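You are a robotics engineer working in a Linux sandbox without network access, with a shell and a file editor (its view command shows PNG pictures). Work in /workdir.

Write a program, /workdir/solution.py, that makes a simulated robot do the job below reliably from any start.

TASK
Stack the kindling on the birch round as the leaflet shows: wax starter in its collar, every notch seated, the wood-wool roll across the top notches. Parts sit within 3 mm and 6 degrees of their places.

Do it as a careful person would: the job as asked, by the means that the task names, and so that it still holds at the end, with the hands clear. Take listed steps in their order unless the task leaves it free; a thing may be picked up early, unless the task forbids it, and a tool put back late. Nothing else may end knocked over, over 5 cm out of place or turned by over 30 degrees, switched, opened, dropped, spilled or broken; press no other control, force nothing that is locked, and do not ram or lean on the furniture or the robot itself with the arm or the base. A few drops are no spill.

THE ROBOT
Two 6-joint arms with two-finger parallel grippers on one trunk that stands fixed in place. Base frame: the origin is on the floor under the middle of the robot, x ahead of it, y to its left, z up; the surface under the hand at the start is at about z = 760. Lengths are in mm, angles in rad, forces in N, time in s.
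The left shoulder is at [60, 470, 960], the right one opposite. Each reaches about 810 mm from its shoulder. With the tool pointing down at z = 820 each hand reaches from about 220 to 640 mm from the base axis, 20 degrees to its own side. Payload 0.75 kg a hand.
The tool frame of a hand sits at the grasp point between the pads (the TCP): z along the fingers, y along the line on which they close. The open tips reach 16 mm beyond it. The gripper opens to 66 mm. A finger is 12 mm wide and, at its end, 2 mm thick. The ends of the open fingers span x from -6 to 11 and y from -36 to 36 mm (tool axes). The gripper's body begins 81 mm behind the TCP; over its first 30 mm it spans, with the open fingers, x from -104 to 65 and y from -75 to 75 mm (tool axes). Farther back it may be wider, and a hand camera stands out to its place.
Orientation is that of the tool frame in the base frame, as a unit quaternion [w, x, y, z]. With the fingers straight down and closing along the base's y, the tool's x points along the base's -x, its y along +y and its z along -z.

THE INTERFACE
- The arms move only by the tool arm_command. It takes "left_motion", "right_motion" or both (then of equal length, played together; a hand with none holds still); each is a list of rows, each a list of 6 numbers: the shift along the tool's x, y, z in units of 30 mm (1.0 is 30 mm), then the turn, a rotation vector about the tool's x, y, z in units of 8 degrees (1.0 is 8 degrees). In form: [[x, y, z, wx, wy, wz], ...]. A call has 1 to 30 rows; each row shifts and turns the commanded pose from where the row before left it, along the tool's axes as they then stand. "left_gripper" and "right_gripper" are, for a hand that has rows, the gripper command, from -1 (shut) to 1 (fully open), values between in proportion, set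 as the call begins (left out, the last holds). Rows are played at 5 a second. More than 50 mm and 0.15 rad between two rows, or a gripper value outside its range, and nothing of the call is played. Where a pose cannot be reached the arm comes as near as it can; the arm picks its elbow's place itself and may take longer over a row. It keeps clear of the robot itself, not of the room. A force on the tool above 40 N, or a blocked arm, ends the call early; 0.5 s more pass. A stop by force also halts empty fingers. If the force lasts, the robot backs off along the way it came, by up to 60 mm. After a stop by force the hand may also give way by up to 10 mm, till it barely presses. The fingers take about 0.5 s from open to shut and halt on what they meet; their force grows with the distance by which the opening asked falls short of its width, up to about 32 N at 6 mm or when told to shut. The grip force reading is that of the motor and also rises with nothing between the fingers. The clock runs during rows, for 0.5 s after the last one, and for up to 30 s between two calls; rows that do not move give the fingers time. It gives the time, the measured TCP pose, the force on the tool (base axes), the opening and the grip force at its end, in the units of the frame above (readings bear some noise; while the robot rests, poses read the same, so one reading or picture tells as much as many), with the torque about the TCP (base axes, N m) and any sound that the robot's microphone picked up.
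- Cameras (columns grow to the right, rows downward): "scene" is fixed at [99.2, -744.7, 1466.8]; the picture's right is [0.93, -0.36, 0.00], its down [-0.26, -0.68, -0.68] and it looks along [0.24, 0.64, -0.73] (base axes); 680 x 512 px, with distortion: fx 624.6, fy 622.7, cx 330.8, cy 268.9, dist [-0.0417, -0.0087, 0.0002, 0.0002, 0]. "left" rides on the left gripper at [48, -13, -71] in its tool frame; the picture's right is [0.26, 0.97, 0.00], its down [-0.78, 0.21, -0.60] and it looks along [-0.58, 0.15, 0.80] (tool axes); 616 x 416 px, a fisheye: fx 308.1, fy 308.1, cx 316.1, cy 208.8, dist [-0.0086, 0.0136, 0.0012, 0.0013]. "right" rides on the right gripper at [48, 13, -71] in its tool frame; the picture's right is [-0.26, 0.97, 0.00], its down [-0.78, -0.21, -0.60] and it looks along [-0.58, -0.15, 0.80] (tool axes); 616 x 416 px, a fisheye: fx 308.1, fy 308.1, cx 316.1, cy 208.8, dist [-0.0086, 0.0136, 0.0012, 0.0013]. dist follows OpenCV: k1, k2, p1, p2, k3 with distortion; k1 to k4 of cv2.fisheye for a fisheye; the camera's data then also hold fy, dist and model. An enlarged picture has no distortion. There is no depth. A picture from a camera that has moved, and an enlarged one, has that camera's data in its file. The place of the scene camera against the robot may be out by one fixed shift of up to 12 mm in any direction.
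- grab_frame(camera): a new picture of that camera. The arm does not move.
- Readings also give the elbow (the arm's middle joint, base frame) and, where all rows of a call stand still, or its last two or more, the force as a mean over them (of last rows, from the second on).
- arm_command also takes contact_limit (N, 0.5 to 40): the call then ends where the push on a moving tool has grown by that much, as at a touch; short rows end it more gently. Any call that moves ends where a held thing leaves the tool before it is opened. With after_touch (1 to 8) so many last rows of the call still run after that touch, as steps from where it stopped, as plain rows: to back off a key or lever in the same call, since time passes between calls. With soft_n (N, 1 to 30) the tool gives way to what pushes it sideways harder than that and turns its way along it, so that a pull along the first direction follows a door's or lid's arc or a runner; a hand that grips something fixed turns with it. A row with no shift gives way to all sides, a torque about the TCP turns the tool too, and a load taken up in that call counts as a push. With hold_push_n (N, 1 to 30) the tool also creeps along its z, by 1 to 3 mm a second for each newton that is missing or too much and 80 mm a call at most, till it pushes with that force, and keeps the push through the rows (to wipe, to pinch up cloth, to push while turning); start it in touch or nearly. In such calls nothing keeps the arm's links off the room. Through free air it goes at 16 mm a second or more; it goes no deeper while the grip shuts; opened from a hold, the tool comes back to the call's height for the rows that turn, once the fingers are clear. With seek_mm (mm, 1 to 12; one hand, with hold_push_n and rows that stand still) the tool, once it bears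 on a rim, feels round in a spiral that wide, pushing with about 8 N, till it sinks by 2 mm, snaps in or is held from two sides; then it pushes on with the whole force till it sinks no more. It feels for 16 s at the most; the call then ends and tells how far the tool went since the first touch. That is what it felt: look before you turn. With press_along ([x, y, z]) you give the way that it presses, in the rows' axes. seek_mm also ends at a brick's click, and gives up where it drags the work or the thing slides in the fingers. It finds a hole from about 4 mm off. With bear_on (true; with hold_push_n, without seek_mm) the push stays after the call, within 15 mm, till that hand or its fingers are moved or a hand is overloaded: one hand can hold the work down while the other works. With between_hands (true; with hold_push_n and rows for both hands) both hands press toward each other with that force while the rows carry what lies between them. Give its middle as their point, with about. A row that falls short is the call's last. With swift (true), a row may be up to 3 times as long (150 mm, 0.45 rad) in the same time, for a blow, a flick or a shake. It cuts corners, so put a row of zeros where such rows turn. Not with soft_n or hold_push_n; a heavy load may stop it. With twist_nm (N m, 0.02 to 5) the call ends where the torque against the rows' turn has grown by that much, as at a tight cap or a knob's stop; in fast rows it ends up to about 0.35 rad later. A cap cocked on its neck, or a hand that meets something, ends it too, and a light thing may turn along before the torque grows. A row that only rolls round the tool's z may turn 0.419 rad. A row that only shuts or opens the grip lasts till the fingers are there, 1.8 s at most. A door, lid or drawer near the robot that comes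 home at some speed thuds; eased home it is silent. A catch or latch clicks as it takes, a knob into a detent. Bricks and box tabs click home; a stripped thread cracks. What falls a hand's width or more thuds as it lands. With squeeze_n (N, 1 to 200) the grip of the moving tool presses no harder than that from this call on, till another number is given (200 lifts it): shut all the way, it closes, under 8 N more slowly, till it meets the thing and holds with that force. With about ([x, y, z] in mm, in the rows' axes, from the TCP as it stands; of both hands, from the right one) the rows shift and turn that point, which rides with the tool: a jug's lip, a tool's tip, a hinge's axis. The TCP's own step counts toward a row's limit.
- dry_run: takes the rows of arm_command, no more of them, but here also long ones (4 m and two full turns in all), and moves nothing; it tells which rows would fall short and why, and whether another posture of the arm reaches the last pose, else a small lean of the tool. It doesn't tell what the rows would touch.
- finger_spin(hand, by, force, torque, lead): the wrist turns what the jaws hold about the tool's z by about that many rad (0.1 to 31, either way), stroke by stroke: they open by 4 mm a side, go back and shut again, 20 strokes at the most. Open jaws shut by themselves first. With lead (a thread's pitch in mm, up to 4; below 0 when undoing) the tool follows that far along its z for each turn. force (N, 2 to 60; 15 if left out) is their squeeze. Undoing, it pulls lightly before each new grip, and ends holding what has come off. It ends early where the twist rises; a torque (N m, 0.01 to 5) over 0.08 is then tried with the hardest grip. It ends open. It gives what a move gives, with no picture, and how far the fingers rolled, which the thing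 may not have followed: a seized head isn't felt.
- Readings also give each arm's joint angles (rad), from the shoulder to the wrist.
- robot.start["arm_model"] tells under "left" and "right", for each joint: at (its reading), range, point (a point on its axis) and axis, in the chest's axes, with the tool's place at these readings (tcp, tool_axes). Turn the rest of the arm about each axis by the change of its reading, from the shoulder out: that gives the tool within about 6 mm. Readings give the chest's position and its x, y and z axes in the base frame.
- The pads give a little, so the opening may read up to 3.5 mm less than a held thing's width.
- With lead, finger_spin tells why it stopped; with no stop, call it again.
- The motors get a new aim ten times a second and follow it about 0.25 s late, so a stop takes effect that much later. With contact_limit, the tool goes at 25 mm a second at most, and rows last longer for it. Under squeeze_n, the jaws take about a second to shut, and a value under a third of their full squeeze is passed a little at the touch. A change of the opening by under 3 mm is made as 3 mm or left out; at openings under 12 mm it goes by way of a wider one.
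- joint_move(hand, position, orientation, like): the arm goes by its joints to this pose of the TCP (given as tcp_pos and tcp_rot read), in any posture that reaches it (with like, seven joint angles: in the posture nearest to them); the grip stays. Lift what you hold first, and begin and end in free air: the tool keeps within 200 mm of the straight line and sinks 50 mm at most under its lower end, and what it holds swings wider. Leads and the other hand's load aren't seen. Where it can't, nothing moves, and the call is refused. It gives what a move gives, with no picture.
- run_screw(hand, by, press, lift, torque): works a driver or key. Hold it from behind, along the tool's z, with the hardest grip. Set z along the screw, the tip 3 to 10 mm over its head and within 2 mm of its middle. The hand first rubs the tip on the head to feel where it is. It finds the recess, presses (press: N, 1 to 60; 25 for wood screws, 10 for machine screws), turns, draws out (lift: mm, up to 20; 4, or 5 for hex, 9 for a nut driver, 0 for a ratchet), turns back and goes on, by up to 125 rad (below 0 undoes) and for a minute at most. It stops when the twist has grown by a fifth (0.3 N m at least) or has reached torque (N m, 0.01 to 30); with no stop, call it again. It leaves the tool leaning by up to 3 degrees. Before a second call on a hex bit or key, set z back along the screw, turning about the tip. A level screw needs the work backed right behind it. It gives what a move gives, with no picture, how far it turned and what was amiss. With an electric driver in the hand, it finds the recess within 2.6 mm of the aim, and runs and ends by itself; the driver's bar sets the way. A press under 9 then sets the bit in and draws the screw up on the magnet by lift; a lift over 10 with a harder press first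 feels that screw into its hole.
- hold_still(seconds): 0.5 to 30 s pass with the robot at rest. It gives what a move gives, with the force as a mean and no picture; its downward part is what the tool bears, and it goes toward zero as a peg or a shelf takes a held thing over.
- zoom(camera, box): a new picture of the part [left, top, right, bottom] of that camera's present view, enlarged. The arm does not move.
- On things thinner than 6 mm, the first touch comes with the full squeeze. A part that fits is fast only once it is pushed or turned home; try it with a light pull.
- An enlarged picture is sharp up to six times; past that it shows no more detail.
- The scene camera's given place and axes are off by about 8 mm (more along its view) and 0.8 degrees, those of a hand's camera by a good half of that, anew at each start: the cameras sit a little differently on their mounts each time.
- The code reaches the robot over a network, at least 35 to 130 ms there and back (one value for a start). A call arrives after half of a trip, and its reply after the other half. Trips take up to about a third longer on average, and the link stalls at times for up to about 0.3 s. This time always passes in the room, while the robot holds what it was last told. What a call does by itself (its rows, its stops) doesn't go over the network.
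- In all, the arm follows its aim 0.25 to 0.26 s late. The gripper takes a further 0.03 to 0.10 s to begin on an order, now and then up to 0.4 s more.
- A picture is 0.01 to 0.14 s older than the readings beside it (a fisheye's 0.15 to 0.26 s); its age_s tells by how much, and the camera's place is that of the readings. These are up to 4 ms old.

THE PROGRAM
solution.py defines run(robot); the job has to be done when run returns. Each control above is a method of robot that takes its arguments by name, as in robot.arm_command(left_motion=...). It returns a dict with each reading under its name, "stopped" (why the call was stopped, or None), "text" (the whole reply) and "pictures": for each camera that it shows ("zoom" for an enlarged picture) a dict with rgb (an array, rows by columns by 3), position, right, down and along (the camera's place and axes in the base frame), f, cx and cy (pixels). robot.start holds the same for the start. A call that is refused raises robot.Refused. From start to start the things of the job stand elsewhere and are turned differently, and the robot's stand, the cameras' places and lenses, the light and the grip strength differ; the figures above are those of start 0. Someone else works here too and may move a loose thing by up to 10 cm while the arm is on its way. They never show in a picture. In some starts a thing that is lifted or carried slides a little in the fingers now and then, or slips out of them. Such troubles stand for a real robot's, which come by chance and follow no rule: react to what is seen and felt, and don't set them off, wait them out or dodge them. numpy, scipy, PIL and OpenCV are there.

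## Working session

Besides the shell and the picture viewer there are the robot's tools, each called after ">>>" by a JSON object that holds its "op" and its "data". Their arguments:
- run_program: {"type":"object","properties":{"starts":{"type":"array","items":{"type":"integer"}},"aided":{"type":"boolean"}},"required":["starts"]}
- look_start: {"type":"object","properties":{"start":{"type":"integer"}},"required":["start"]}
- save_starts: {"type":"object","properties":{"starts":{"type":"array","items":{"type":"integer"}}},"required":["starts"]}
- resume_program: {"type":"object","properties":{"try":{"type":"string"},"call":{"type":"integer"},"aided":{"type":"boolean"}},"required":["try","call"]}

Start 0 reads:
time: 0.0
left_tcp_pos: [284.3, 47.2, 1044.0]
left_tcp_rot: [-0.004, 0.003, 1.0, 0.007]
left_wrist_force: [0.0, 0.3, 0.4]
left_wrist_torque: [0.02, 0.01, -0.04]
left_grip_width: 66.0
left_grip_force: 0.1
left_joint angles: [1.082, 0.452, 0.0, 0.984, 0.002, 1.721, 1.077]
left_elbow: [146.3, 307.2, 1204.2]
right_tcp_pos: [335.4, -248.9, 1095.9]
right_tcp_rot: [-0.004, -0.001, 1.0, -0.004]
right_wrist_force: [-0.3, -0.2, 1.3]
right_wrist_torque: [-0.04, -0.04, 0.03]
right_grip_width: 66.0
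right_grip_force: 0.0
right_joint angles: [0.677, -0.007, 0.0, 1.459, 0.0, 1.702, 0.674]
right_elbow: [105.2, -434.1, 1260.1]
chest position: [0.1, -0.0, 959.9]
chest axes: [[1.0, 0.0004, 0.0], [-0.0004, 1.0, 0.0], [0.0, 0.0, 1.0]]
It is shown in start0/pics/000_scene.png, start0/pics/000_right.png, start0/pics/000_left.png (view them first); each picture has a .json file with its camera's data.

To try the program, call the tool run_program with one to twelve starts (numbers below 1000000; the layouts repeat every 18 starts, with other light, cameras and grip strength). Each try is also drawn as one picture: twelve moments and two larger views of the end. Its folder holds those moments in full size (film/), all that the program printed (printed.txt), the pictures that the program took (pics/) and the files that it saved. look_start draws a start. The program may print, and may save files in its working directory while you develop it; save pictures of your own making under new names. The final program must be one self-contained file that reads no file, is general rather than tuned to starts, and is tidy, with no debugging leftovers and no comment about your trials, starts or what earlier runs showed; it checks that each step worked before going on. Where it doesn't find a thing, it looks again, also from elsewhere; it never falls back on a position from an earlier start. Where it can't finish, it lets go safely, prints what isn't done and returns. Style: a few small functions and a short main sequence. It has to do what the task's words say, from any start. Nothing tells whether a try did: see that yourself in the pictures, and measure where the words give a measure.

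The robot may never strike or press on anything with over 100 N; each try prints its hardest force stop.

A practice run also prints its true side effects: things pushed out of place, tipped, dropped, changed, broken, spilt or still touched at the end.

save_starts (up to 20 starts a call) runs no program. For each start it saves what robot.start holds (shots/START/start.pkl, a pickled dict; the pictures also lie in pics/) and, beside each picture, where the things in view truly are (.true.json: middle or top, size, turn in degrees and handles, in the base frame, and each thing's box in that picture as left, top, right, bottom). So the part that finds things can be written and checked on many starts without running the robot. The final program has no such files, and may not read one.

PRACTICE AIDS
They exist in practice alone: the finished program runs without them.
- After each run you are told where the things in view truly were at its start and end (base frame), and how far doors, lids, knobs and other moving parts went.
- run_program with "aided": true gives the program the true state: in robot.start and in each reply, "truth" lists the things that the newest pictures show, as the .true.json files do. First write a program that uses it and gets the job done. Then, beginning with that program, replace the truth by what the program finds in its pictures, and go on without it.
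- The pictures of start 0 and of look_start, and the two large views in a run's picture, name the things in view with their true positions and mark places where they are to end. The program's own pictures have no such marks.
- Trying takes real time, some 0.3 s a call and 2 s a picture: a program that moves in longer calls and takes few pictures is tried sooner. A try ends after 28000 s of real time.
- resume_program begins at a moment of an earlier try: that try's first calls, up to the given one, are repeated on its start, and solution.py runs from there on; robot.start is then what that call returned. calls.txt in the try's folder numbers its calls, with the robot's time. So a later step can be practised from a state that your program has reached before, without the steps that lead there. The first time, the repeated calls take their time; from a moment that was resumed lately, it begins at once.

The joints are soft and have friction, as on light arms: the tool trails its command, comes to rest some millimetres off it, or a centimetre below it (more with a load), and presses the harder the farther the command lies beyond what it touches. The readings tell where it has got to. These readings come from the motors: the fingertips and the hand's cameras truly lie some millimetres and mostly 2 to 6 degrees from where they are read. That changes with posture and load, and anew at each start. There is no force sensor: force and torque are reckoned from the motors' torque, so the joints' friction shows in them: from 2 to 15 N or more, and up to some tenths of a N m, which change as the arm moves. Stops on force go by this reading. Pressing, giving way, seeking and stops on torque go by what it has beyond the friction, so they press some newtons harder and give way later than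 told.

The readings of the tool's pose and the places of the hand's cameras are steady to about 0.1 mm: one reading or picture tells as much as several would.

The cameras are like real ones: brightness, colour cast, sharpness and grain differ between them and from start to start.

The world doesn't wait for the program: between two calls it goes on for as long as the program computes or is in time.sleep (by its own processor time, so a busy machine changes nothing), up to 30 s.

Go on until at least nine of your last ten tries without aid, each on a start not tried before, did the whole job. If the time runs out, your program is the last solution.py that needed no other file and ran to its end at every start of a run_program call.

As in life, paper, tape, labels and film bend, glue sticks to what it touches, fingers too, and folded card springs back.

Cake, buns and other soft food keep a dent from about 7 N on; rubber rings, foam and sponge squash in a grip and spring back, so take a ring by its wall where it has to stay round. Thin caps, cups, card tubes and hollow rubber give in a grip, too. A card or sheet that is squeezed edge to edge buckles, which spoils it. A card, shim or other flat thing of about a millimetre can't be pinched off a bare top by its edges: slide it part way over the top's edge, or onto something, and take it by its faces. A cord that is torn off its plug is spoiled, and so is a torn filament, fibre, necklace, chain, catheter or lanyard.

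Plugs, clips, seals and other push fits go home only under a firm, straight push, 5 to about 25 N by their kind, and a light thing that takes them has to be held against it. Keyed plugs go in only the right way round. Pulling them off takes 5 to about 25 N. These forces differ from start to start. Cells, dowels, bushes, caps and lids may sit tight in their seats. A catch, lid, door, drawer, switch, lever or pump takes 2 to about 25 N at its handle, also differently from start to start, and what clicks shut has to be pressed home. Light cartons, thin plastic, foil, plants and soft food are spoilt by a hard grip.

```bash
cd /workdir; ls -laR . | head -50; cat start0/pics/*.json; nproc; free -g; python3 -c "import sys,cv2,scipy,numpy;print(sys.version,cv2.__version__,scipy.__version__,numpy.__version__)"
```

```text
.:
total 16
drwxr-xr-x  4 agent agent 4096 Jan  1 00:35 .
drwxr-xr-x 22 root  root  4096 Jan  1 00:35 ..
drwxr-xr-x  2 agent agent 4096 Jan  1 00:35 pics
drwxr-xr-x  3 agent agent 4096 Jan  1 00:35 start0

./pics:
total 8
drwxr-xr-x 2 agent agent 4096 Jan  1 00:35 .
drwxr-xr-x 4 agent agent 4096 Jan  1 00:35 ..

./start0:
total 12
drwxr-xr-x 3 agent agent 4096 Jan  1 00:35 .
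drwxr-xr-x 4 agent agent 4096 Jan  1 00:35 ..
drwxr-xr-x 2 agent agent 4096 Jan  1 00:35 pics

./start0/pics:
total 1316
drwxr-xr-x 2 agent agent   4096 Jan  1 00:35 .
drwxr-xr-x 3 agent agent   4096 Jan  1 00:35 ..
-rw-r--r-- 1 agent agent    271 Jan  1  1970 000_left.json
-rw-r--r-- 1 agent agent 395327 Jan  1  1970 000_left.png
-rw-r--r-- 1 agent agent    274 Jan  1  1970 000_right.json
-rw-r--r-- 1 agent agent 407796 Jan  1  1970 000_right.png
-rw-r--r-- 1 agent agent    274 Jan  1  1970 000_scene.json
-rw-r--r-- 1 agent agent 516951 Jan  1  1970 000_scene.png
{"position": [237.1, 32.5, 1115.7], "right": [-0.2517, 0.9677, 0.0156], "down": [0.7809, 0.1936, 0.5939], "along": [0.5716, 0.1617, -0.8044], "f": 308.1, "cx": 316.1, "cy": 208.8, "fy": 308.1, "dist": [-0.0086, 0.0136, 0.0012, 0.0013], "model": "fisheye", "age_s": 0.207}{"position": [288.7, -235.7, 1167.4], "right": [0.2535, 0.9673, -0.0097], "down": [0.7812, -0.1987, 0.5918], "along": [0.5705, -0.1575, -0.806], "f": 308.1, "cx": 316.1, "cy": 208.8, "fy": 308.1, "dist": [-0.0086, 0.0136, 0.0012, 0.0013], "model": "fisheye", "age_s": 0.205}{"position": [99.2, -744.7, 1466.8], "right": [0.9348, -0.3552, 0.0], "down": [-0.2599, -0.684, -0.6817], "along": [0.2421, 0.6372, -0.7317], "f": 624.6, "cx": 330.8, "cy": 268.9, "fy": 622.7, "dist": [-0.0417, -0.0087, 0.0002, 0.0002, 0], "model": "radial", "age_s": 0.038}2
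               total        used        free      shared  buff/cache   available
Mem:               3           0           3           0           0           3
Swap:              0           0           0
3.13.15 (main, Aug  5 2026, 12:25:43) [GCC 15.3.0] 4.12.0 1.16.1 2.3.5
```

View /workdir/start0/pics/000_scene.png

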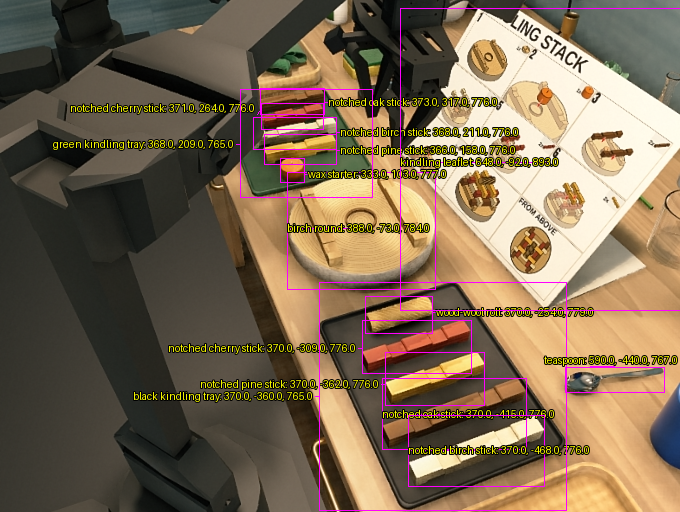

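View /workdir/start0/pics/000_right.png

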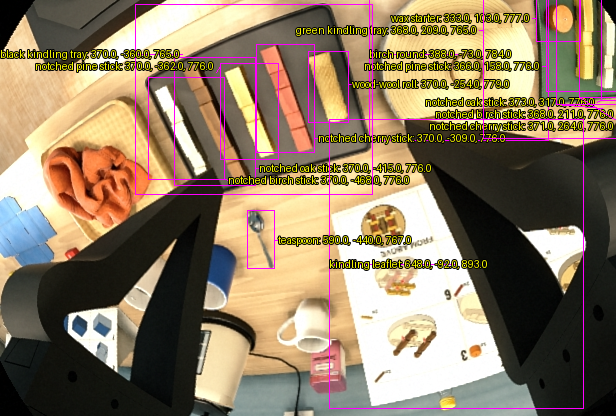

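View /workdir/start0/pics/000_left.png

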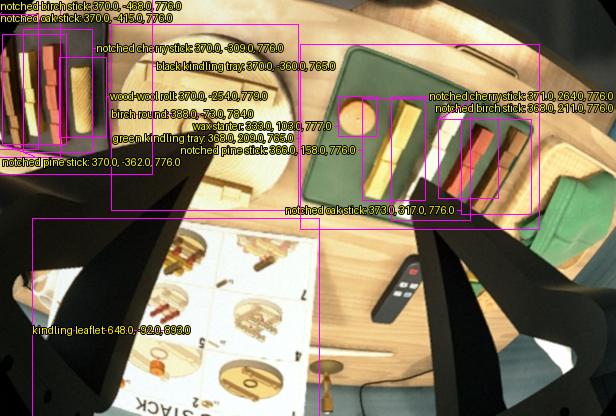

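>>> {"op": "save_starts", "data": {"starts": [0,1,2,3,4,5,6,7,8,9,10,11,12,13,14,15,16,17]}}

```text
shots/0: start.pkl, pics/000_scene.true.json, pics/000_right.true.json, pics/000_left.true.json
shots/1: start.pkl, pics/000_scene.true.json, pics/000_right.true.json, pics/000_left.true.json
shots/2: start.pkl, pics/000_scene.true.json, pics/000_right.true.json, pics/000_left.true.json
shots/3: start.pkl, pics/000_scene.true.json, pics/000_right.true.json, pics/000_left.true.json
shots/4: start.pkl, pics/000_scene.true.json, pics/000_right.true.json, pics/000_left.true.json
shots/5: start.pkl, pics/000_scene.true.json, pics/000_right.true.json, pics/000_left.true.json
shots/6: start.pkl, pics/000_scene.true.json, pics/000_right.true.json, pics/000_left.true.json
shots/7: start.pkl, pics/000_scene.true.json, pics/000_right.true.json, pics/000_left.true.json
shots/8: start.pkl, pics/000_scene.true.json, pics/000_right.true.json, pics/000_left.true.json
shots/9: start.pkl, pics/000_scene.true.json, pics/000_right.true.json, pics/000_left.true.json
shots/10: start.pkl, pics/000_scene.true.json, pics/000_right.true.json, pics/000_left.true.json
shots/11: start.pkl, pics/000_scene.true.json, pics/000_right.true.json, pics/000_left.true.json
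shots/12: start.pkl, pics/000_scene.true.json, pics/000_right.true.json, pics/000_left.true.json
shots/13: start.pkl, pics/000_scene.true.json, pics/000_right.true.json, pics/000_left.true.json
shots/14: start.pkl, pics/000_scene.true.json, pics/000_right.true.json, pics/000_left.true.json
shots/15: start.pkl, pics/000_scene.true.json, pics/000_right.true.json, pics/000_left.true.json
shots/16: start.pkl, pics/000_scene.true.json, pics/000_right.true.json, pics/000_left.true.json
shots/17: start.pkl, pics/000_scene.true.json, pics/000_right.true.json, pics/000_left.true.json
```

>>> {"op": "look_start", "data": {"start": 1}}

```text
time: 0.0
left_tcp_pos: [330.9, 254.9, 1048.4]
left_tcp_rot: [-0.006, 0.001, 1.0, 0.003]
left_wrist_force: [-0.5, -0.5, 0.4]
left_wrist_torque: [0.02, -0.01, -0.03]
left_grip_width: 65.9
left_grip_force: 0.1
left_joint angles: [0.67, -0.035, 0.0, 1.651, 0.002, 1.539, 0.668]
left_elbow: [97.9, 440.0, 1261.8]
right_tcp_pos: [340.7, -88.0, 981.2]
right_tcp_rot: [-0.004, -0.002, 1.0, -0.006]
right_wrist_force: [0.2, 0.5, 0.8]
right_wrist_torque: [-0.05, 0.0, 0.0]
right_grip_width: 65.9
right_grip_force: 0.0
right_joint angles: [0.937, 0.426, 0.0, 1.237, -0.002, 1.494, 0.934]
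right_elbow: [164.9, -326.1, 1209.0]
chest position: [-0.0, -0.0, 960.1]
chest axes: [[1.0, 0.0, 0.0], [0.0, 1.0, 0.0], [0.0, 0.0, 1.0]]
pictures: runs/002_start1/pics/000_scene.png, runs/002_start1/pics/000_right.png, runs/002_start1/pics/000_left.png
```

```bash
cd /workdir; ls -R shots/0; cat shots/0/pics/000_scene.true.json; echo; python3 -c "
import pickle
d=pickle.load(open('shots/0/start.pkl','rb'))
for k,v in d.items():
    if k=='pictures':
        for c,p in v.items(): print(c,{a:(b if a!='rgb' else b.shape) for a,b in p.items()})
    else: print(k,repr(v))
"
```

```text
shots/0:
pics
start.pkl

shots/0/pics:
000_left.json
000_left.png
000_left.true.json
000_right.json
000_right.png
000_right.true.json
000_scene.json
000_scene.png
000_scene.true.json
{"time_s": 0.0, "things": [{"name": "birch round", "centre": [388.0, -73.0, 784.0], "size": [228.0, 228.0, 48.0], "yaw": -94.0, "tilt": 0, "foot_top_z": [760.0, 808.0], "box": [287, 172, 435, 289]}, {"name": "notched oak stick", "centre": [373.0, 317.0, 776.0], "size": [182.0, 20.0, 22.0], "yaw": 177.0, "tilt": 0, "foot_top_z": [765.0, 787.0], "box": [260, 88, 324, 114]}, {"name": "notched oak stick", "centre": [370.0, -415.0, 776.0], "size": [182.0, 20.0, 22.0], "yaw": -180.0, "tilt": 0, "foot_top_z": [765.0, 787.0], "box": [382, 378, 526, 449]}, {"name": "notched birch stick", "centre": [370.0, -468.0, 776.0], "size": [164.0, 20.0, 22.0], "yaw": -180.0, "tilt": 0, "foot_top_z": [765.0, 787.0], "box": [408, 415, 544, 486]}, {"name": "notched birch stick", "centre": [368.0, 211.0, 776.0], "size": [164.0, 20.0, 22.0], "yaw": 177.0, "tilt": 0, "foot_top_z": [765.0, 787.0], "box": [253, 117, 336, 149]}, {"name": "notched cherry stick", "centre": [371.0, 264.0, 776.0], "size": [146.0, 20.0, 22.0], "yaw": 177.0, "tilt":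 0, "foot_top_z": [765.0, 787.0], "box": [261, 103, 323, 129]}, {"name": "notched cherry stick", "centre": [370.0, -309.0, 776.0], "size": [146.0, 20.0, 22.0], "yaw": -180.0, "tilt": 0, "foot_top_z": [765.0, 787.0], "box": [362, 320, 471, 373]}, {"name": "notched pine stick", "centre": [370.0, -362.0, 776.0], "size": [128.0, 20.0, 22.0], "yaw": -180.0, "tilt": 0, "foot_top_z": [765.0, 787.0], "box": [385, 352, 484, 405]}, {"name": "notched pine stick", "centre": [366.0, 158.0, 776.0], "size": [128.0, 20.0, 22.0], "yaw": 177.0, "tilt": 0, "foot_top_z": [765.0, 787.0], "box": [264, 134, 336, 164]}, {"name": "wax starter", "centre": [333.0, 103.0, 777.0], "size": [40.0, 40.0, 24.0], "yaw": 87.0, "tilt": 0, "foot_top_z": [765.0, 789.0], "box": [280, 158, 304, 182]}, {"name": "wood-wool roll", "centre": [370.0, -254.0, 779.0], "size": [27.0, 90.0, 27.0], "yaw": 90.0, "tilt": 0, "foot_top_z": [765.0, 792.0], "box": [365, 296, 432, 333]}, {"name": "green kindling tray", "centre": [368.0, 209.0, 765.0], "size": [280.0, 215.0, 11.0], "yaw": -93.0, "tilt": 0, "foot_top_z": [760.0, 771.0], "box": [240, 89, 372, 197]}, {"name": "black kindling tray", "centre": [370.0, -360.0, 765.0], "size": [280.0, 215.0, 11.0], "yaw": -90.0, "tilt": 0, "foot_top_z": [760.0, 771.0], "box": [319, 282, 566, 510]}, {"name": "kindling leaflet", "centre": [648.0, -92.0, 893.0], "size": [420.0, 193.0, 265.0], "yaw": -85.0, "tilt": 0, "foot_top_z": [760.0, 1025.0], "box": [400, 8, 694, 310]}, {"name": "teaspoon", "centre": [590.0, -440.0, 767.0], "size": [140.0, 29.0, 14.0], "yaw": 170.0, "tilt": 0, "foot_top_z": [760.0, 774.0], "handles": [[609.0, -443.0, 767.0]], "box": [565, 367, 664, 392]}]}
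stopped None
text 'time: 0.0\nleft_tcp_pos: [284.3, 47.2, 1044.0]\nleft_tcp_rot: [-0.004, 0.003, 1.0, 0.007]\nleft_wrist_force: [0.0, 0.3, 0.4]\nleft_wrist_torque: [0.02, 0.01, -0.04]\nleft_grip_width: 66.0\nleft_grip_force: 0.1\nleft_joint angles: [1.082, 0.452, 0.0, 0.984, 0.002, 1.721, 1.077]\nleft_elbow: [146.3, 307.2, 1204.2]\nright_tcp_pos: [335.4, -248.9, 1095.9]\nright_tcp_rot: [-0.004, -0.001, 1.0, -0.004]\nright_wrist_force: [-0.3, -0.2, 1.3]\nright_wrist_torque: [-0.04, -0.04, 0.03]\nright_grip_width: 66.0\nright_grip_force: 0.0\nright_joint angles: [0.677, -0.007, 0.0, 1.459, 0.0, 1.702, 0.674]\nright_elbow: [105.2, -434.1, 1260.1]\nchest position: [0.1, -0.0, 959.9]\nchest axes: [[1.0, 0.0004, 0.0], [-0.0004, 1.0, 0.0], [0.0, 0.0, 1.0]]'
time 0.0
left_tcp_pos [284.3, 47.2, 1044.0]
left_tcp_rot [-0.004, 0.003, 1.0, 0.007]
left_wrist_force [0.0, 0.3, 0.4]
left_wrist_torque [0.02, 0.01, -0.04]
left_grip_width 66.0
left_grip_force 0.1
left_joint angles [1.082, 0.452, 0.0, 0.984, 0.002, 1.721, 1.077]
left_elbow [146.3, 307.2, 1204.2]
right_tcp_pos [335.4, -248.9, 1095.9]
right_tcp_rot [-0.004, -0.001, 1.0, -0.004]
right_wrist_force [-0.3, -0.2, 1.3]
right_wrist_torque [-0.04, -0.04, 0.03]
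right_grip_width 66.0
right_grip_force 0.0
right_joint angles [0.677, -0.007, 0.0, 1.459, 0.0, 1.702, 0.674]
right_elbow [105.2, -434.1, 1260.1]
chest position [0.1, -0.0, 959.9]
chest axes [[1.0, 0.0004, 0.0], [-0.0004, 1.0, 0.0], [0.0, 0.0, 1.0]]
scene {'position': array([  99.2, -744.7, 1466.8]), 'right': array([ 0.9348, -0.3552,  0.    ]), 'down': array([-0.2599, -0.684 , -0.6817]), 'along': array([ 0.2421,  0.6372, -0.7317]), 'f': 624.6, 'cx': 330.8, 'cy': 268.9, 'fy': 622.7, 'dist': array([-0.0417, -0.0087,  0.0002,  0.0002,  0.    ]), 'model': 'radial', 'age_s': 0.038, 'rgb': (512, 680, 3)}
right {'position': array([ 288.7, -235.7, 1167.4]), 'right': array([ 0.2535,  0.9673, -0.0097]), 'down': array([ 0.7812, -0.1987,  0.5918]), 'along': array([ 0.5705, -0.1575, -0.806 ]), 'f': 308.1, 'cx': 316.1, 'cy': 208.8, 'fy': 308.1, 'dist': array([-0.0086,  0.0136,  0.0012,  0.0013]), 'model': 'fisheye', 'age_s': 0.205, 'rgb': (416, 616, 3)}
left {'position': array([ 237.1,   32.5, 1115.7]), 'right': array([-0.2517,  0.9677,  0.0156]), 'down': array([0.7809, 0.1936, 0.5939]), 'along': array([ 0.5716,  0.1617, -0.8044]), 'f': 308.1, 'cx': 316.1, 'cy': 208.8, 'fy': 308.1, 'dist': array([-0.0086,  0.0136,  0.0012,  0.0013]), 'model': 'fisheye', 'age_s': 0.207, 'rgb': (416, 616, 3)}
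arm_model {'left': {'at': [1.08298, 0.45239, 0.0, 0.98489, 0.00122, 1.72055, 1.07739], 'range': [[-3.05433, 3.05433], [-1.81514, 1.22173], [0.0, 0.0], [0.03491, 3.10669], [-3.05433, 3.05433], [-1.8326, 2.19911], [-3.05433, 3.05433]], 'point': [[60.0, 470.0, -48.1], [60.0, 470.0, 0.0], [60.0, 470.0, 0.0], [146.6, 306.9, 243.8], [239.5, 131.8, 270.4], [285.9, 44.2, 283.7], [285.0, 45.7, 179.0]], 'axis': [[0.0, 0.0, -1.0], [0.8833, 0.4687, 0.0], [0.0, 0.0, 0.0], [0.8833, 0.4687, 0.0], [-0.4646, 0.8755, -0.1331], [0.8834, 0.4686, -0.0012], [0.0087, -0.0139, 0.9999]], 'slides': [False, False, False, False, False, False, False], 'tcp': [284.3, 47.0, 84.0], 'tool_axes': [[-1.0, 0.0048, 0.008], [0.0049, 0.9999, 0.0138], [-0.0079, 0.0139, -0.9999]]}, 'right': {'at': [0.67649, -0.00733, 0.0, 1.45979, -0.00035, 1.70187, 0.6737], 'range': [[-3.05433, 3.05433], [-1.81514, 1.22173], [0.0, 0.0], [0.03491, 3.10669], [-3.05433, 3.05433], [-1.8326, 2.19911], [-3.05433, 3.05433]], 'point': [[60.0, -470.0, -48.0], [60.0, -470.0, 0.0], [60.0, -470.0, 0.0], [104.7, -434.1, 300.4], [259.6, -309.8, 324.0], [337.0, -247.6, 335.8], [336.0, -248.5, 231.1]], 'axis': [[0.0, 0.0, 1.0], [-0.626, 0.7798, 0.0], [0.0, 0.0, 0.0], [-0.626, 0.7798, 0.0], [0.7744, 0.6216, 0.118], [-0.626, 0.7799, -0.0004], [-0.0097, -0.0083, -0.9999]], 'slides': [False, False, False, False, False, False, False], 'tcp': [335.2, -249.3, 136.1], 'tool_axes': [[-1.0, -0.0018, 0.0089], [-0.0019, 1.0, -0.0083], [-0.0089, -0.0083, -0.9999]]}}
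```

View /workdir/runs/002_start1/pics/000_scene.png

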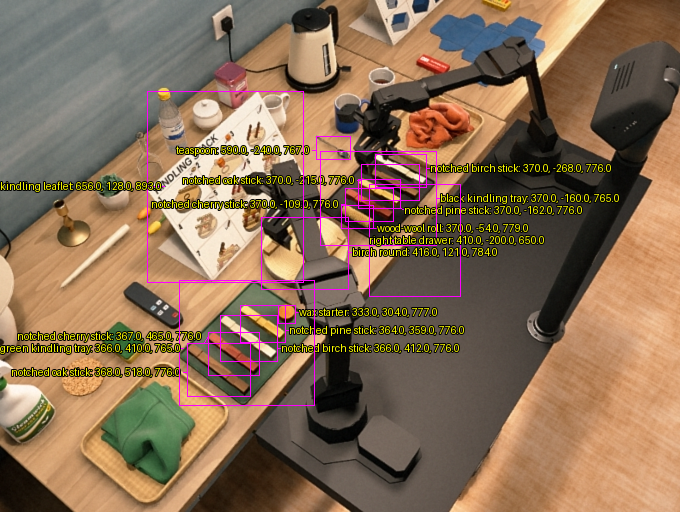

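```bash
cd /workdir; cat > lst.py <<'E'
import json,glob,pickle,numpy as np
for s in range(18):
    T={}
    for c in ['scene','left','right']:
        for t in json.load(open(f'shots/{s}/pics/000_{c}.true.json'))['things']:
            T[(t['name'],tuple(t['centre']))]=t
    d=pickle.load(open(f'shots/{s}/start.pkl','rb'))
    print('==',s,'L',d['left_tcp_pos'],'R',d['right_tcp_pos'],'scene',d['pictures']['scene']['position'],d['pictures']['scene']['f'],d['pictures']['scene']['rgb'].shape, 'sh',d['arm_model']['left']['point'][1],d['chest position'], d['pictures']['left']['f'],d['pictures']['left']['rgb'].shape)
    for k,t in sorted(T.items(),key=lambda a:-a[0][1][1]):
        print('   ',t['name'],t['centre'],t['size'],t['yaw'])
E
python3 lst.py > lst.txt; grep == lst.txt; grep -E "round" lst.txt; head -70 lst.txt
python3 - <<'E'
from PIL import Image
import numpy as np
for k in range(3):
    ims=[Image.open(f'/workdir/shots/{s}/pics/000_scene.png') for s in range(6*k,6*k+6)]
    W=Image.new('RGB',(680*3,512*2))
    for i,im in enumerate(ims): W.paste(im,((i%3)*680,(i//3)*512))
    W.save(f'/workdir/pics/scenes{k}.png')
E
```

```text
== 0 L [284.3, 47.2, 1044.0] R [335.4, -248.9, 1095.9] scene [  99.2 -744.7 1466.8] 624.6 (512, 680, 3) sh [60.0, 470.0, 0.0] [0.1, -0.0, 959.9] 308.1 (416, 616, 3)
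== 1 L [330.9, 254.9, 1048.4] R [340.7, -88.0, 981.2] scene [-286.7  940.8 2217.3] 682.0 (512, 680, 3) sh [60.0, 470.0, 0.0] [-0.0, -0.0, 960.1] 308.1 (416, 616, 3)
    birch round [388.0, -73.0, 784.0] [228.0, 228.0, 48.0] -94.0
    birch round [416.0, 121.0, 784.0] [228.0, 228.0, 48.0] -91.0
== 0 L [284.3, 47.2, 1044.0] R [335.4, -248.9, 1095.9] scene [  99.2 -744.7 1466.8] 624.6 (512, 680, 3) sh [60.0, 470.0, 0.0] [0.1, -0.0, 959.9] 308.1 (416, 616, 3)
    notched oak stick [373.0, 317.0, 776.0] [182.0, 20.0, 22.0] 177.0
    notched cherry stick [371.0, 264.0, 776.0] [146.0, 20.0, 22.0] 177.0
    notched birch stick [368.0, 211.0, 776.0] [164.0, 20.0, 22.0] 177.0
    green kindling tray [368.0, 209.0, 765.0] [280.0, 215.0, 11.0] -93.0
    notched pine stick [366.0, 158.0, 776.0] [128.0, 20.0, 22.0] 177.0
    wax starter [333.0, 103.0, 777.0] [40.0, 40.0, 24.0] 87.0
    birch round [388.0, -73.0, 784.0] [228.0, 228.0, 48.0] -94.0
    kindling leaflet [648.0, -92.0, 893.0] [420.0, 193.0, 265.0] -85.0
    wood-wool roll [370.0, -254.0, 779.0] [27.0, 90.0, 27.0] 90.0
    notched cherry stick [370.0, -309.0, 776.0] [146.0, 20.0, 22.0] -180.0
    black kindling tray [370.0, -360.0, 765.0] [280.0, 215.0, 11.0] -90.0
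    notched pine stick [370.0, -362.0, 776.0] [128.0, 20.0, 22.0] -180.0
    notched oak stick [370.0, -415.0, 776.0] [182.0, 20.0, 22.0] -180.0
    teaspoon [590.0, -440.0, 767.0] [140.0, 29.0, 14.0] 170.0
    notched birch stick [370.0, -468.0, 776.0] [164.0, 20.0, 22.0] -180.0
== 1 L [330.9, 254.9, 1048.4] R [340.7, -88.0, 981.2] scene [-286.7  940.8 2217.3] 682.0 (512, 680, 3) sh [60.0, 470.0, 0.0] [-0.0, -0.0, 960.1] 308.1 (416, 616, 3)
    notched oak stick [368.0, 518.0, 776.0] [182.0, 20.0, 22.0] 179.0
    notched cherry stick [367.0, 465.0, 776.0] [146.0, 20.0, 22.0] 179.0
    notched birch stick [366.0, 412.0, 776.0] [164.0, 20.0, 22.0] 179.0
    green kindling tray [366.0, 410.0, 765.0] [280.0, 215.0, 11.0] -91.0
    notched pine stick [364.0, 359.0, 776.0] [128.0, 20.0, 22.0] 179.0
    wax starter [333.0, 304.0, 777.0] [40.0, 40.0, 24.0] 89.0
    kindling leaflet [656.0, 128.0, 893.0] [420.0, 193.0, 265.0] -88.0
    birch round [416.0, 121.0, 784.0] [228.0, 228.0, 48.0] -91.0
    wood-wool roll [370.0, -54.0, 779.0] [27.0, 90.0, 27.0] 90.0
    notched cherry stick [370.0, -109.0, 776.0] [146.0, 20.0, 22.0] 180.0
    black kindling tray [370.0, -160.0, 765.0] [280.0, 215.0, 11.0] -90.0
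    notched pine stick [370.0, -162.0, 776.0] [128.0, 20.0, 22.0] -180.0Traceback (most recent call last):
  File "/workdir/lst.py", line 10, in <module>
    print('   ',t['name'],t['centre'],t['size'],t['yaw'])
                                      ~^^^^^^^^
KeyError: 'size'
```

View /workdir/pics/scenes0.png

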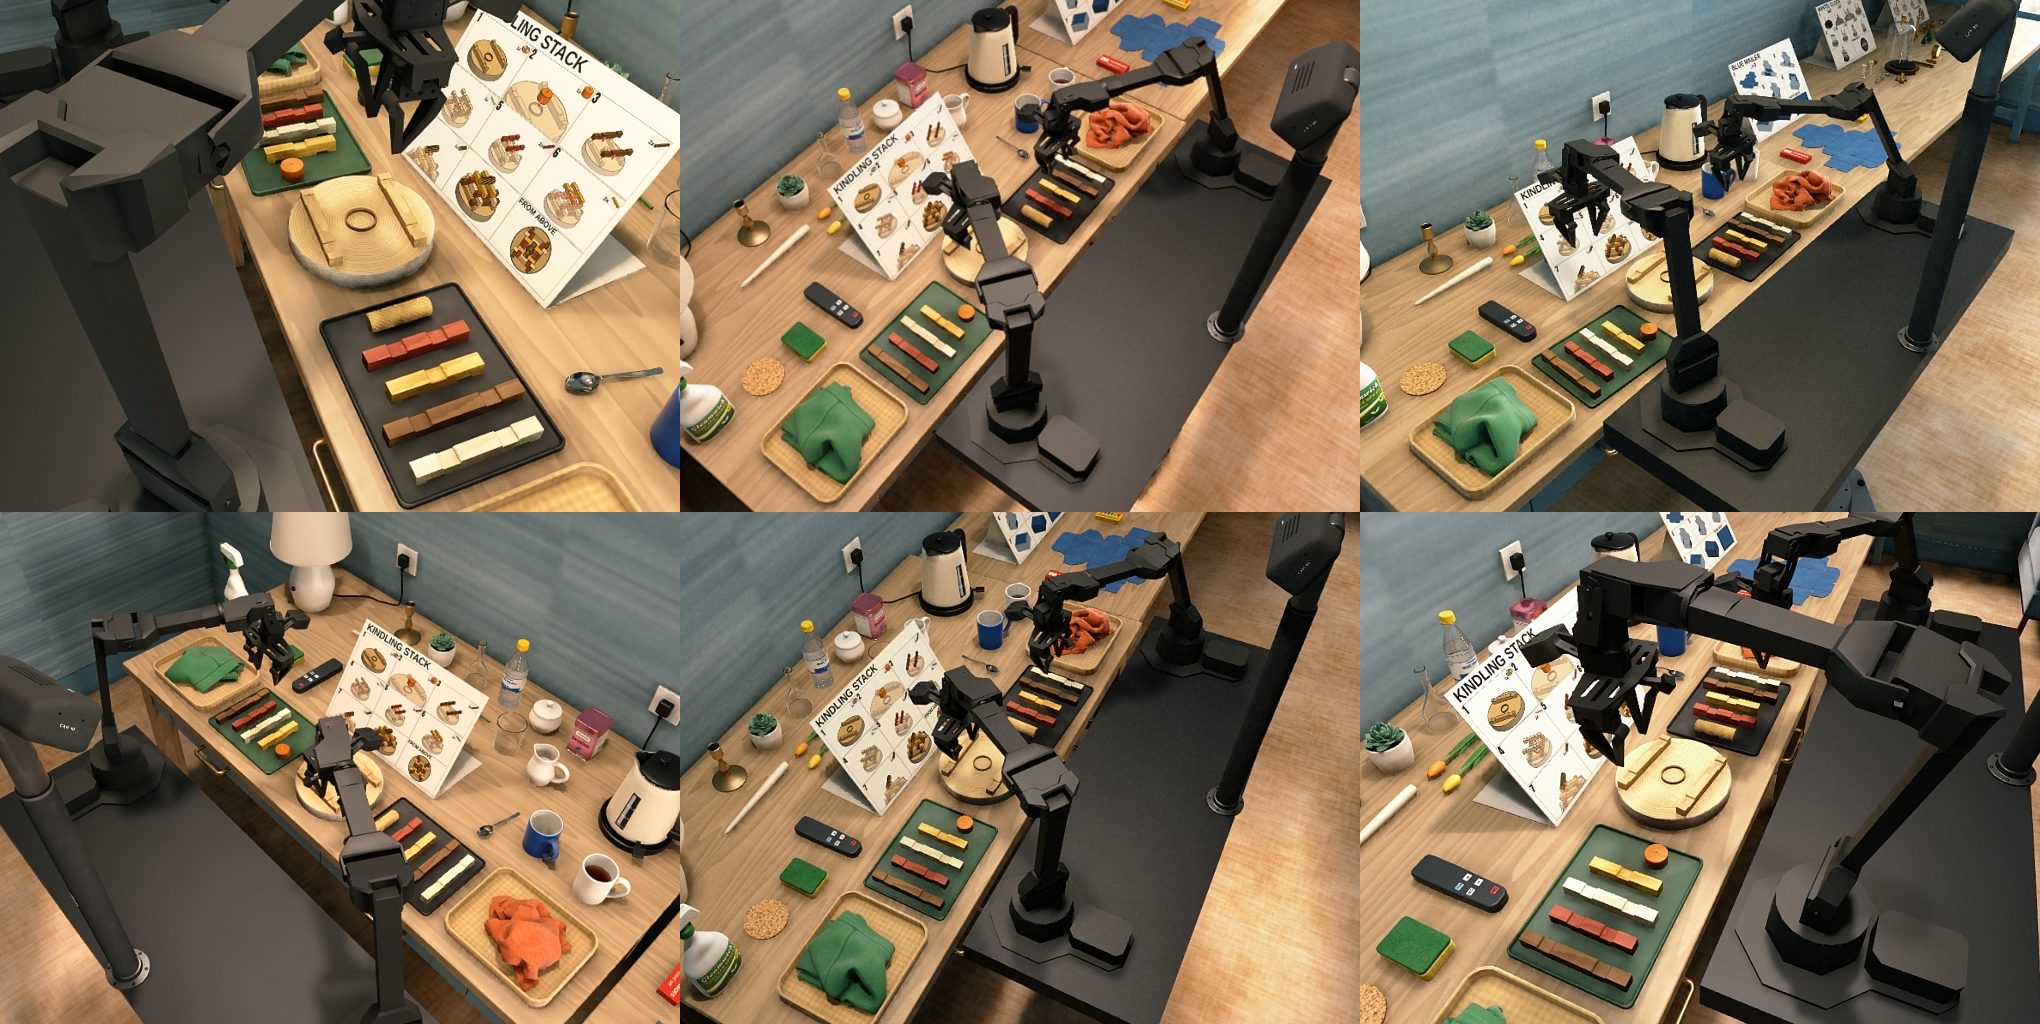

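```bash
cd /workdir; cat > lst.py <<'E'
import json,glob,pickle,numpy as np
for s in range(18):
    T={}
    for c in ['scene','left','right']:
        for t in json.load(open(f'shots/{s}/pics/000_{c}.true.json'))['things']:
            if 'size' in t: T[(t['name'],tuple(t['centre']))]=t
    d=pickle.load(open(f'shots/{s}/start.pkl','rb'))
    print('==',s,'L',d['left_tcp_pos'],'R',d['right_tcp_pos'],'scene',d['pictures']['scene']['position'],d['pictures']['scene']['f'], 'sh',d['arm_model']['left']['point'][1],d['chest position'], d['pictures']['left']['f'],d['pictures']['left']['rgb'].shape)
    for k,t in sorted(T.items(),key=lambda a:-a[0][1][1]):
        print('   ',t['name'],t['centre'],t['size'],t['yaw'])
E
python3 lst.py > lst.txt; grep == lst.txt; for k in round leaflet 'green kind' 'black kind' wax roll; do grep -E "$k" lst.txt; done; grep stick lst.txt | awk '{printf "%s(%s) ", $2,$10} NR%8==0{print ""}'; awk '{print $1,$2,$3}' lst.txt | grep -v == | sed 's/\[.*//' | sort | uniq -c
```

```text
== 0 L [284.3, 47.2, 1044.0] R [335.4, -248.9, 1095.9] scene [  99.2 -744.7 1466.8] 624.6 sh [60.0, 470.0, 0.0] [0.1, -0.0, 959.9] 308.1 (416, 616, 3)
== 1 L [330.9, 254.9, 1048.4] R [340.7, -88.0, 981.2] scene [-286.7  940.8 2217.3] 682.0 sh [60.0, 470.0, 0.0] [-0.0, -0.0, 960.1] 308.1 (416, 616, 3)
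== 2 L [455.7, 352.7, 1024.9] R [346.7, -62.5, 1021.9] scene [-498.5 1199.  1850.5] 682.0 sh [60.0, 470.0, 0.0] [0.1, 0.0, 959.9] 308.1 (416, 616, 3)
== 3 L [424.2, 317.0, 1054.0] R [277.5, -78.6, 1050.0] scene [-322.4 -737.2 2117.9] 682.0 sh [60.0, 470.0, 0.0] [-0.1, -0.1, 959.9] 308.1 (416, 616, 3)
== 4 L [344.9, 284.3, 1043.5] R [283.5, -50.6, 1042.0] scene [-191.8 1108.8 2142.9] 682.0 sh [60.0, 470.0, 0.0] [-0.2, -0.0, 960.0] 308.1 (416, 616, 3)
== 5 L [342.5, 443.9, 1076.7] R [287.6, 13.8, 979.6] scene [  73.6  858.7 1499.6] 510.2 sh [60.0, 470.0, 0.0] [0.2, -0.0, 960.1] 308.1 (416, 616, 3)
== 6 L [297.2, 349.0, 1055.6] R [287.5, 10.9, 980.7] scene [-120.9  855.9 1899.1] 682.0 sh [60.0, 470.0, 0.0] [0.0, 0.1, 960.0] 308.1 (416, 616, 3)
== 7 L [356.2, 217.8, 1020.4] R [287.0, -30.0, 1049.1] scene [ -68.   738.6 1943.2] 682.0 sh [60.0, 470.0, 0.0] [0.0, 0.1, 959.9] 308.1 (416, 616, 3)
== 8 L [320.6, 392.0, 1061.4] R [395.9, -469.8, 1035.8] scene [ 151.   871.1 1540.1] 503.2 sh [60.0, 470.0, 0.0] [0.0, 0.1, 960.0] 308.1 (416, 616, 3)
== 9 L [370.6, 282.5, 1004.8] R [343.3, -79.1, 1010.4] scene [  -3.  -810.  1673.3] 682.0 sh [60.0, 470.0, 0.0] [-0.0, -0.0, 959.9] 308.1 (416, 616, 3)
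== 10 L [345.2, 68.2, 980.6] R [428.4, -331.8, 1024.0] scene [ 148.3 -157.4 1803.4] 592.5 sh [60.0, 470.0, 0.0] [-0.1, 0.2, 960.0] 308.1 (416, 616, 3)
== 11 L [352.2, -5.7, 979.4] R [308.7, -344.6, 1019.7] scene [-645.4 1377.5 2054. ] 682.0 sh [60.0, 470.0, 0.0] [0.1, 0.0, 960.0] 308.1 (416, 616, 3)
== 12 L [412.9, 375.2, 1072.2] R [349.8, -40.3, 980.1] scene [-486.7 1650.7 2210.1] 682.0 sh [60.0, 470.0, 0.0] [0.1, 0.0, 960.0] 308.1 (416, 616, 3)
== 13 L [257.7, 365.0, 1112.3] R [287.5, 8.6, 979.8] scene [ -31.7 -256.7 1586.6] 609.0 sh [60.0, 470.0, 0.0] [0.1, 0.2, 960.1] 308.1 (416, 616, 3)
== 14 L [351.3, 27.5, 1006.2] R [330.6, -255.8, 1107.6] scene [ -133.3 -1059.   1552.1] 682.0 sh [60.0, 470.0, 0.0] [-0.0, -0.1, 959.9] 308.1 (416, 616, 3)
== 15 L [351.5, 7.2, 979.7] R [312.3, -277.6, 1102.0] scene [-550.3 1348.3 2273.5] 682.0 sh [60.0, 470.0, 0.0] [0.1, 0.1, 960.0] 308.1 (416, 616, 3)
== 16 L [371.1, 358.7, 1062.1] R [286.4, 37.0, 982.7] scene [ -67.9 -568.4 1797.6] 682.0 sh [60.0, 470.0, 0.0] [-0.0, 0.2, 960.1] 308.1 (416, 616, 3)
== 17 L [354.9, 220.9, 1075.4] R [282.3, -55.7, 1070.1] scene [  95.4  789.2 1441.3] 563.8 sh [60.0, 470.0, 0.0] [0.0, -0.1, 959.9] 308.1 (416, 616, 3)
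    birch round [388.0, -73.0, 784.0] [228.0, 228.0, 48.0] -94.0
    birch round [416.0, 121.0, 784.0] [228.0, 228.0, 48.0] -91.0
    birch round [411.0, 117.0, 784.0] [228.0, 228.0, 48.0] -87.0
    birch round [476.0, 118.0, 784.0] [228.0, 228.0, 48.0] -93.0
    birch round [388.0, 121.0, 784.0] [228.0, 228.0, 48.0] -91.0
    birch round [390.0, 223.0, 784.0] [228.0, 228.0, 48.0] -97.0
    birch round [395.0, 237.0, 784.0] [228.0, 228.0, 48.0] -88.0
    birch round [412.0, 128.0, 784.0] [228.0, 228.0, 48.0] -88.0
    birch round [391.0, 238.0, 784.0] [228.0, 228.0, 48.0] -90.0
    birch round [413.0, 120.0, 784.0] [228.0, 228.0, 48.0] -90.0
    birch round [411.0, -66.0, 784.0] [228.0, 228.0, 48.0] -92.0
    birch round [427.0, -118.0, 784.0] [228.0, 228.0, 48.0] -86.0
    birch round [374.0, 136.0, 784.0] [228.0, 228.0, 48.0] -89.0
    birch round [373.0, 213.0, 784.0] [228.0, 228.0, 48.0] -90.0
    birch round [449.0, -123.0, 784.0] [228.0, 228.0, 48.0] -85.0
    birch round [399.0, -83.0, 784.0] [228.0, 228.0, 48.0] -89.0
    birch round [407.0, 232.0, 784.0] [228.0, 228.0, 48.0] -92.0
    birch round [447.0, 127.0, 784.0] [228.0, 228.0, 48.0] -83.0
    kindling leaflet [648.0, -92.0, 893.0] [420.0, 193.0, 265.0] -85.0
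    kindling leaflet [656.0, 128.0, 893.0] [420.0, 193.0, 265.0] -88.0
    kindling leaflet [725.0, 133.0, 893.0] [420.0, 193.0, 265.0] -90.0
    kindling leaflet [632.0, 153.0, 893.0] [420.0, 193.0, 265.0] -92.0
    kindling leaflet [662.0, 261.0, 893.0] [420.0, 193.0, 265.0] -92.0
    kindling leaflet [649.0, 111.0, 893.0] [420.0, 193.0, 265.0] -89.0
    kindling leaflet [663.0, 112.0, 893.0] [420.0, 193.0, 265.0] -89.0
    kindling leaflet [687.0, -81.0, 893.0] [420.0, 193.0, 265.0] -98.0
    kindling leaflet [615.0, 116.0, 893.0] [420.0, 193.0, 265.0] -92.0
    kindling leaflet [657.0, 183.0, 893.0] [420.0, 193.0, 265.0] -90.0
    kindling leaflet [706.0, -140.0, 893.0] [420.0, 193.0, 265.0] -92.0
    kindling leaflet [649.0, -60.0, 893.0] [420.0, 193.0, 265.0] -91.0
    kindling leaflet [664.0, 211.0, 893.0] [420.0, 193.0, 265.0] -89.0
    kindling leaflet [712.0, 124.0, 893.0] [420.0, 193.0, 265.0] -89.0
    green kindling tray [368.0, 209.0, 765.0] [280.0, 215.0, 11.0] -93.0
    green kindling tray [366.0, 410.0, 765.0] [280.0, 215.0, 11.0] -91.0
    green kindling tray [360.0, 405.0, 765.0] [280.0, 215.0, 11.0] -94.0
    green kindling tray [470.0, 410.0, 765.0] [280.0, 215.0, 11.0] -90.0
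    green kindling tray [370.0, 410.0, 765.0] [280.0, 215.0, 11.0] -90.0
    green kindling tray [370.0, 510.0, 765.0] [280.0, 215.0, 11.0] -90.0
    green kindling tray [370.0, 510.0, 765.0] [280.0, 215.0, 11.0] -90.0
    green kindling tray [371.0, 410.0, 765.0] [280.0, 215.0, 11.0] -89.0
    green kindling tray [370.0, 510.0, 765.0] [280.0, 215.0, 11.0] -90.0
    green kindling tray [357.0, 408.0, 765.0] [280.0, 215.0, 11.0] -92.0
    green kindling tray [370.0, 210.0, 765.0] [280.0, 215.0, 11.0] -90.0
    green kindling tray [420.0, 160.0, 765.0] [280.0, 215.0, 11.0] -90.0
    green kindling tray [370.0, 410.0, 765.0] [280.0, 215.0, 11.0] -90.0
    green kindling tray [382.0, 508.0, 765.0] [280.0, 215.0, 11.0] -86.0
    green kindling tray [433.0, 163.0, 765.0] [280.0, 215.0, 11.0] -93.0
    green kindling tray [370.0, 204.0, 765.0] [280.0, 215.0, 11.0] -83.0
    green kindling tray [381.0, 510.0, 765.0] [280.0, 215.0, 11.0] -93.0
    green kindling tray [420.0, 410.0, 765.0] [280.0, 215.0, 11.0] -90.0
    black kindling tray [370.0, -360.0, 765.0] [280.0, 215.0, 11.0] -90.0
    black kindling tray [370.0, -160.0, 765.0] [280.0, 215.0, 11.0] -90.0
    black kindling tray [362.0, -163.0, 765.0] [280.0, 215.0, 11.0] -88.0
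    black kindling tray [468.0, -158.0, 765.0] [280.0, 215.0, 11.0] -90.0
    black kindling tray [355.0, -157.0, 765.0] [280.0, 215.0, 11.0] -93.0
    black kindling tray [370.0, -60.0, 765.0] [280.0, 215.0, 11.0] -90.0
    black kindling tray [362.0, -52.0, 765.0] [280.0, 215.0, 11.0] -86.0
    black kindling tray [392.0, -157.0, 765.0] [280.0, 215.0, 11.0] -90.0
    black kindling tray [385.0, -152.0, 765.0] [280.0, 215.0, 11.0] -89.0
    black kindling tray [353.0, -355.0, 765.0] [280.0, 215.0, 11.0] -89.0
    black kindling tray [422.0, -413.0, 765.0] [280.0, 215.0, 11.0] -88.0
    black kindling tray [350.0, -162.0, 765.0] [280.0, 215.0, 11.0] -88.0
    black kindling tray [370.0, -60.0, 765.0] [280.0, 215.0, 11.0] -90.0
    black kindling tray [420.0, -410.0, 765.0] [280.0, 215.0, 11.0] -90.0
    black kindling tray [376.0, -361.0, 765.0] [280.0, 215.0, 11.0] -87.0
    black kindling tray [381.0, -61.0, 765.0] [280.0, 215.0, 11.0] -93.0
    black kindling tray [420.0, -160.0, 765.0] [280.0, 215.0, 11.0] -90.0
    wax starter [333.0, 103.0, 777.0] [40.0, 40.0, 24.0] 87.0
    wax starter [333.0, 304.0, 777.0] [40.0, 40.0, 24.0] 89.0
    wax starter [322.0, 301.0, 777.0] [40.0, 40.0, 24.0] 86.0
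    wax starter [440.0, 303.0, 777.0] [40.0, 40.0, 24.0] 90.0
    wax starter [340.0, 303.0, 777.0] [40.0, 40.0, 24.0] 90.0
    wax starter [340.0, 403.0, 777.0] [40.0, 40.0, 24.0] 90.0
    wax starter [340.0, 403.0, 777.0] [40.0, 40.0, 24.0] 90.0
    wax starter [342.0, 302.0, 777.0] [40.0, 40.0, 24.0] 91.0
    wax starter [340.0, 403.0, 777.0] [40.0, 40.0, 24.0] 90.0
    wax starter [324.0, 301.0, 777.0] [40.0, 40.0, 24.0] 88.0
    wax starter [340.0, 103.0, 777.0] [40.0, 40.0, 24.0] 90.0
    wax starter [390.0, 53.0, 777.0] [40.0, 40.0, 24.0] 90.0
    wax starter [340.0, 303.0, 777.0] [40.0, 40.0, 24.0] 90.0
    wax starter [360.0, 399.0, 777.0] [40.0, 40.0, 24.0] 94.0
    wax starter [396.0, 58.0, 777.0] [40.0, 40.0, 24.0] 87.0
    wax starter [354.0, 94.0, 777.0] [40.0, 40.0, 24.0] 97.0
    wax starter [347.0, 405.0, 777.0] [40.0, 40.0, 24.0] 87.0
    wax starter [390.0, 303.0, 777.0] [40.0, 40.0, 24.0] 90.0
    wood-wool roll [370.0, -254.0, 779.0] [27.0, 90.0, 27.0] 90.0
    wood-wool roll [370.0, -54.0, 779.0] [27.0, 90.0, 27.0] 90.0
    wood-wool roll [359.0, -57.0, 779.0] [27.0, 90.0, 27.0] 92.0
    wood-wool roll [468.0, -52.0, 779.0] [27.0, 90.0, 27.0] 90.0
    wood-wool roll [360.0, -51.0, 779.0] [27.0, 90.0, 27.0] 87.0
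    wood-wool roll [370.0, 46.0, 779.0] [27.0, 90.0, 27.0] 90.0
    wood-wool roll [356.0, 54.0, 779.0] [27.0, 90.0, 27.0] 94.0
    wood-wool roll [392.0, -51.0, 779.0] [27.0, 90.0, 27.0] 90.0
    wood-wool roll [384.0, 45.0, 779.0] [27.0, 90.0, 27.0] 83.0
    wood-wool roll [383.0, -47.0, 779.0] [27.0, 90.0, 27.0] 91.0
    wood-wool roll [351.0, -249.0, 779.0] [27.0, 90.0, 27.0] 91.0
    wood-wool roll [418.0, -307.0, 779.0] [27.0, 90.0, 27.0] 92.0
    wood-wool roll [347.0, -56.0, 779.0] [27.0, 90.0, 27.0] 92.0
    wood-wool roll [370.0, 46.0, 779.0] [27.0, 90.0, 27.0] 90.0
    wood-wool roll [420.0, -304.0, 779.0] [27.0, 90.0, 27.0] 90.0
    wood-wool roll [372.0, -255.0, 779.0] [27.0, 90.0, 27.0] 93.0
    wood-wool roll [387.0, 45.0, 779.0] [27.0, 90.0, 27.0] 87.0
    wood-wool roll [420.0, -54.0, 779.0] [27.0, 90.0, 27.0] 90.0
oak(177.0) cherry(177.0) birch(177.0) pine(177.0) cherry(-180.0) pine(-180.0) oak(-180.0) birch(-180.0) 
oak(179.0) cherry(179.0) birch(179.0) pine(179.0) cherry(180.0) pine(-180.0) oak(-180.0) birch(-180.0) 
oak(176.0) cherry(176.0) birch(176.0) pine(176.0) cherry(-178.0) pine(-178.0) oak(-178.0) birch(-178.0) 
oak(-180.0) cherry(-180.0) birch(-180.0) pine(-180.0) cherry(-180.0) pine(-180.0) oak(-180.0) birch(-180.0) 
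oak(-180.0) cherry(-180.0) birch(-180.0) pine(-180.0) cherry(177.0) pine(177.0) oak(177.0) birch(177.0) 
oak(-180.0) cherry(-180.0) birch(-180.0) pine(-180.0) cherry(180.0) pine(-180.0) oak(-180.0) birch(-180.0) 
oak(-180.0) cherry(-180.0) birch(-180.0) pine(-180.0) cherry(-176.0) pine(-176.0) oak(-176.0) birch(-176.0) 
oak(-179.0) cherry(-179.0) birch(-179.0) pine(-179.0) cherry(180.0) pine(180.0) oak(180.0) birch(180.0) 
oak(-180.0) cherry(-180.0) birch(-180.0) pine(-180.0) cherry(173.0) pine(173.0) oak(173.0) birch(173.0) 
oak(178.0) cherry(178.0) birch(178.0) pine(178.0) cherry(-179.0) pine(-179.0) oak(-179.0) birch(-179.0) 
oak(-180.0) cherry(-180.0) birch(-180.0) pine(-180.0) cherry(-179.0) pine(-179.0) oak(-179.0) birch(-179.0) 
oak(-180.0) cherry(-180.0) birch(-180.0) pine(-180.0) cherry(-178.0) pine(-178.0) oak(-178.0) birch(-178.0) 
oak(-180.0) cherry(-180.0) birch(-180.0) pine(-180.0) cherry(-178.0) pine(-178.0) oak(-178.0) birch(-178.0) 
oak(-176.0) cherry(-176.0) birch(-176.0) pine(-176.0) cherry(180.0) pine(-180.0) oak(-180.0) birch(-180.0) 
oak(177.0) cherry(177.0) birch(177.0) pine(177.0) cherry(-180.0) pine(-180.0) oak(-180.0) birch(-180.0) 
oak(-173.0) cherry(-173.0) birch(-173.0) pine(-173.0) cherry(-177.0) pine(-177.0) oak(-177.0) birch(-177.0) 
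oak(177.0) cherry(177.0) birch(177.0) pine(177.0) cherry(177.0) pine(177.0) oak(177.0) birch(177.0) 
oak(-180.0) cherry(-180.0) birch(-180.0) pine(-180.0) cherry(180.0) pine(-180.0) oak(-180.0) birch(-180.0) 
     18 birch round 
     17 black kindling tray
      1 flat t-shirt basket
     18 green kindling tray
     14 kindling leaflet 
      3 mug 
     36 notched birch stick
     36 notched cherry stick
     36 notched oak stick
     36 notched pine stick
      9 teaspoon 
      3 television remote 
     18 wax starter 
     18 wood-wool roll 
```

```bash
cd /workdir; cat > solution.py <<'E'
import numpy as np
from PIL import Image
def run(robot):
    boxes={'leafA':[430,20,560,130],'leafB':[490,60,620,170],'leafC':[550,100,680,210],'leafD':[400,70,530,170],'leafE':[440,110,570,230],'leafF':[490,150,620,260],'leafG':[470,200,600,300],'leaf':[390,0,680,320],
      'round':[280,165,445,295],'sticks':[350,290,560,490],'st2':[370,370,550,490],'st3':[350,290,490,410],'green':[240,85,350,190]}
    for k,b in boxes.items():
        r=robot.zoom(camera='scene',box=b)
        p=r['pictures']['zoom']
        print(k,{a:(v if a!='rgb' else v.shape) for a,v in p.items()}, r['text'])
        Image.fromarray(p['rgb']).save(f'z_{k}.png')
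    r=robot.zoom(camera='right',box=[200,20,360,170])
    p=r['pictures']['zoom']
    print({a:(v if a!='rgb' else v.shape) for a,v in p.items()}, r['text'])
    Image.fromarray(p['rgb']).save(f'z_r.png')
    r=robot.zoom(camera='left',box=[130,20,310,220])
    p=r['pictures']['zoom']
    print({a:(v if a!='rgb' else v.shape) for a,v in p.items()}, r['text'])
    Image.fromarray(p['rgb']).save(f'z_l.png')
    print(robot.start.get('truth'))
E
```

```text
(no output)
```

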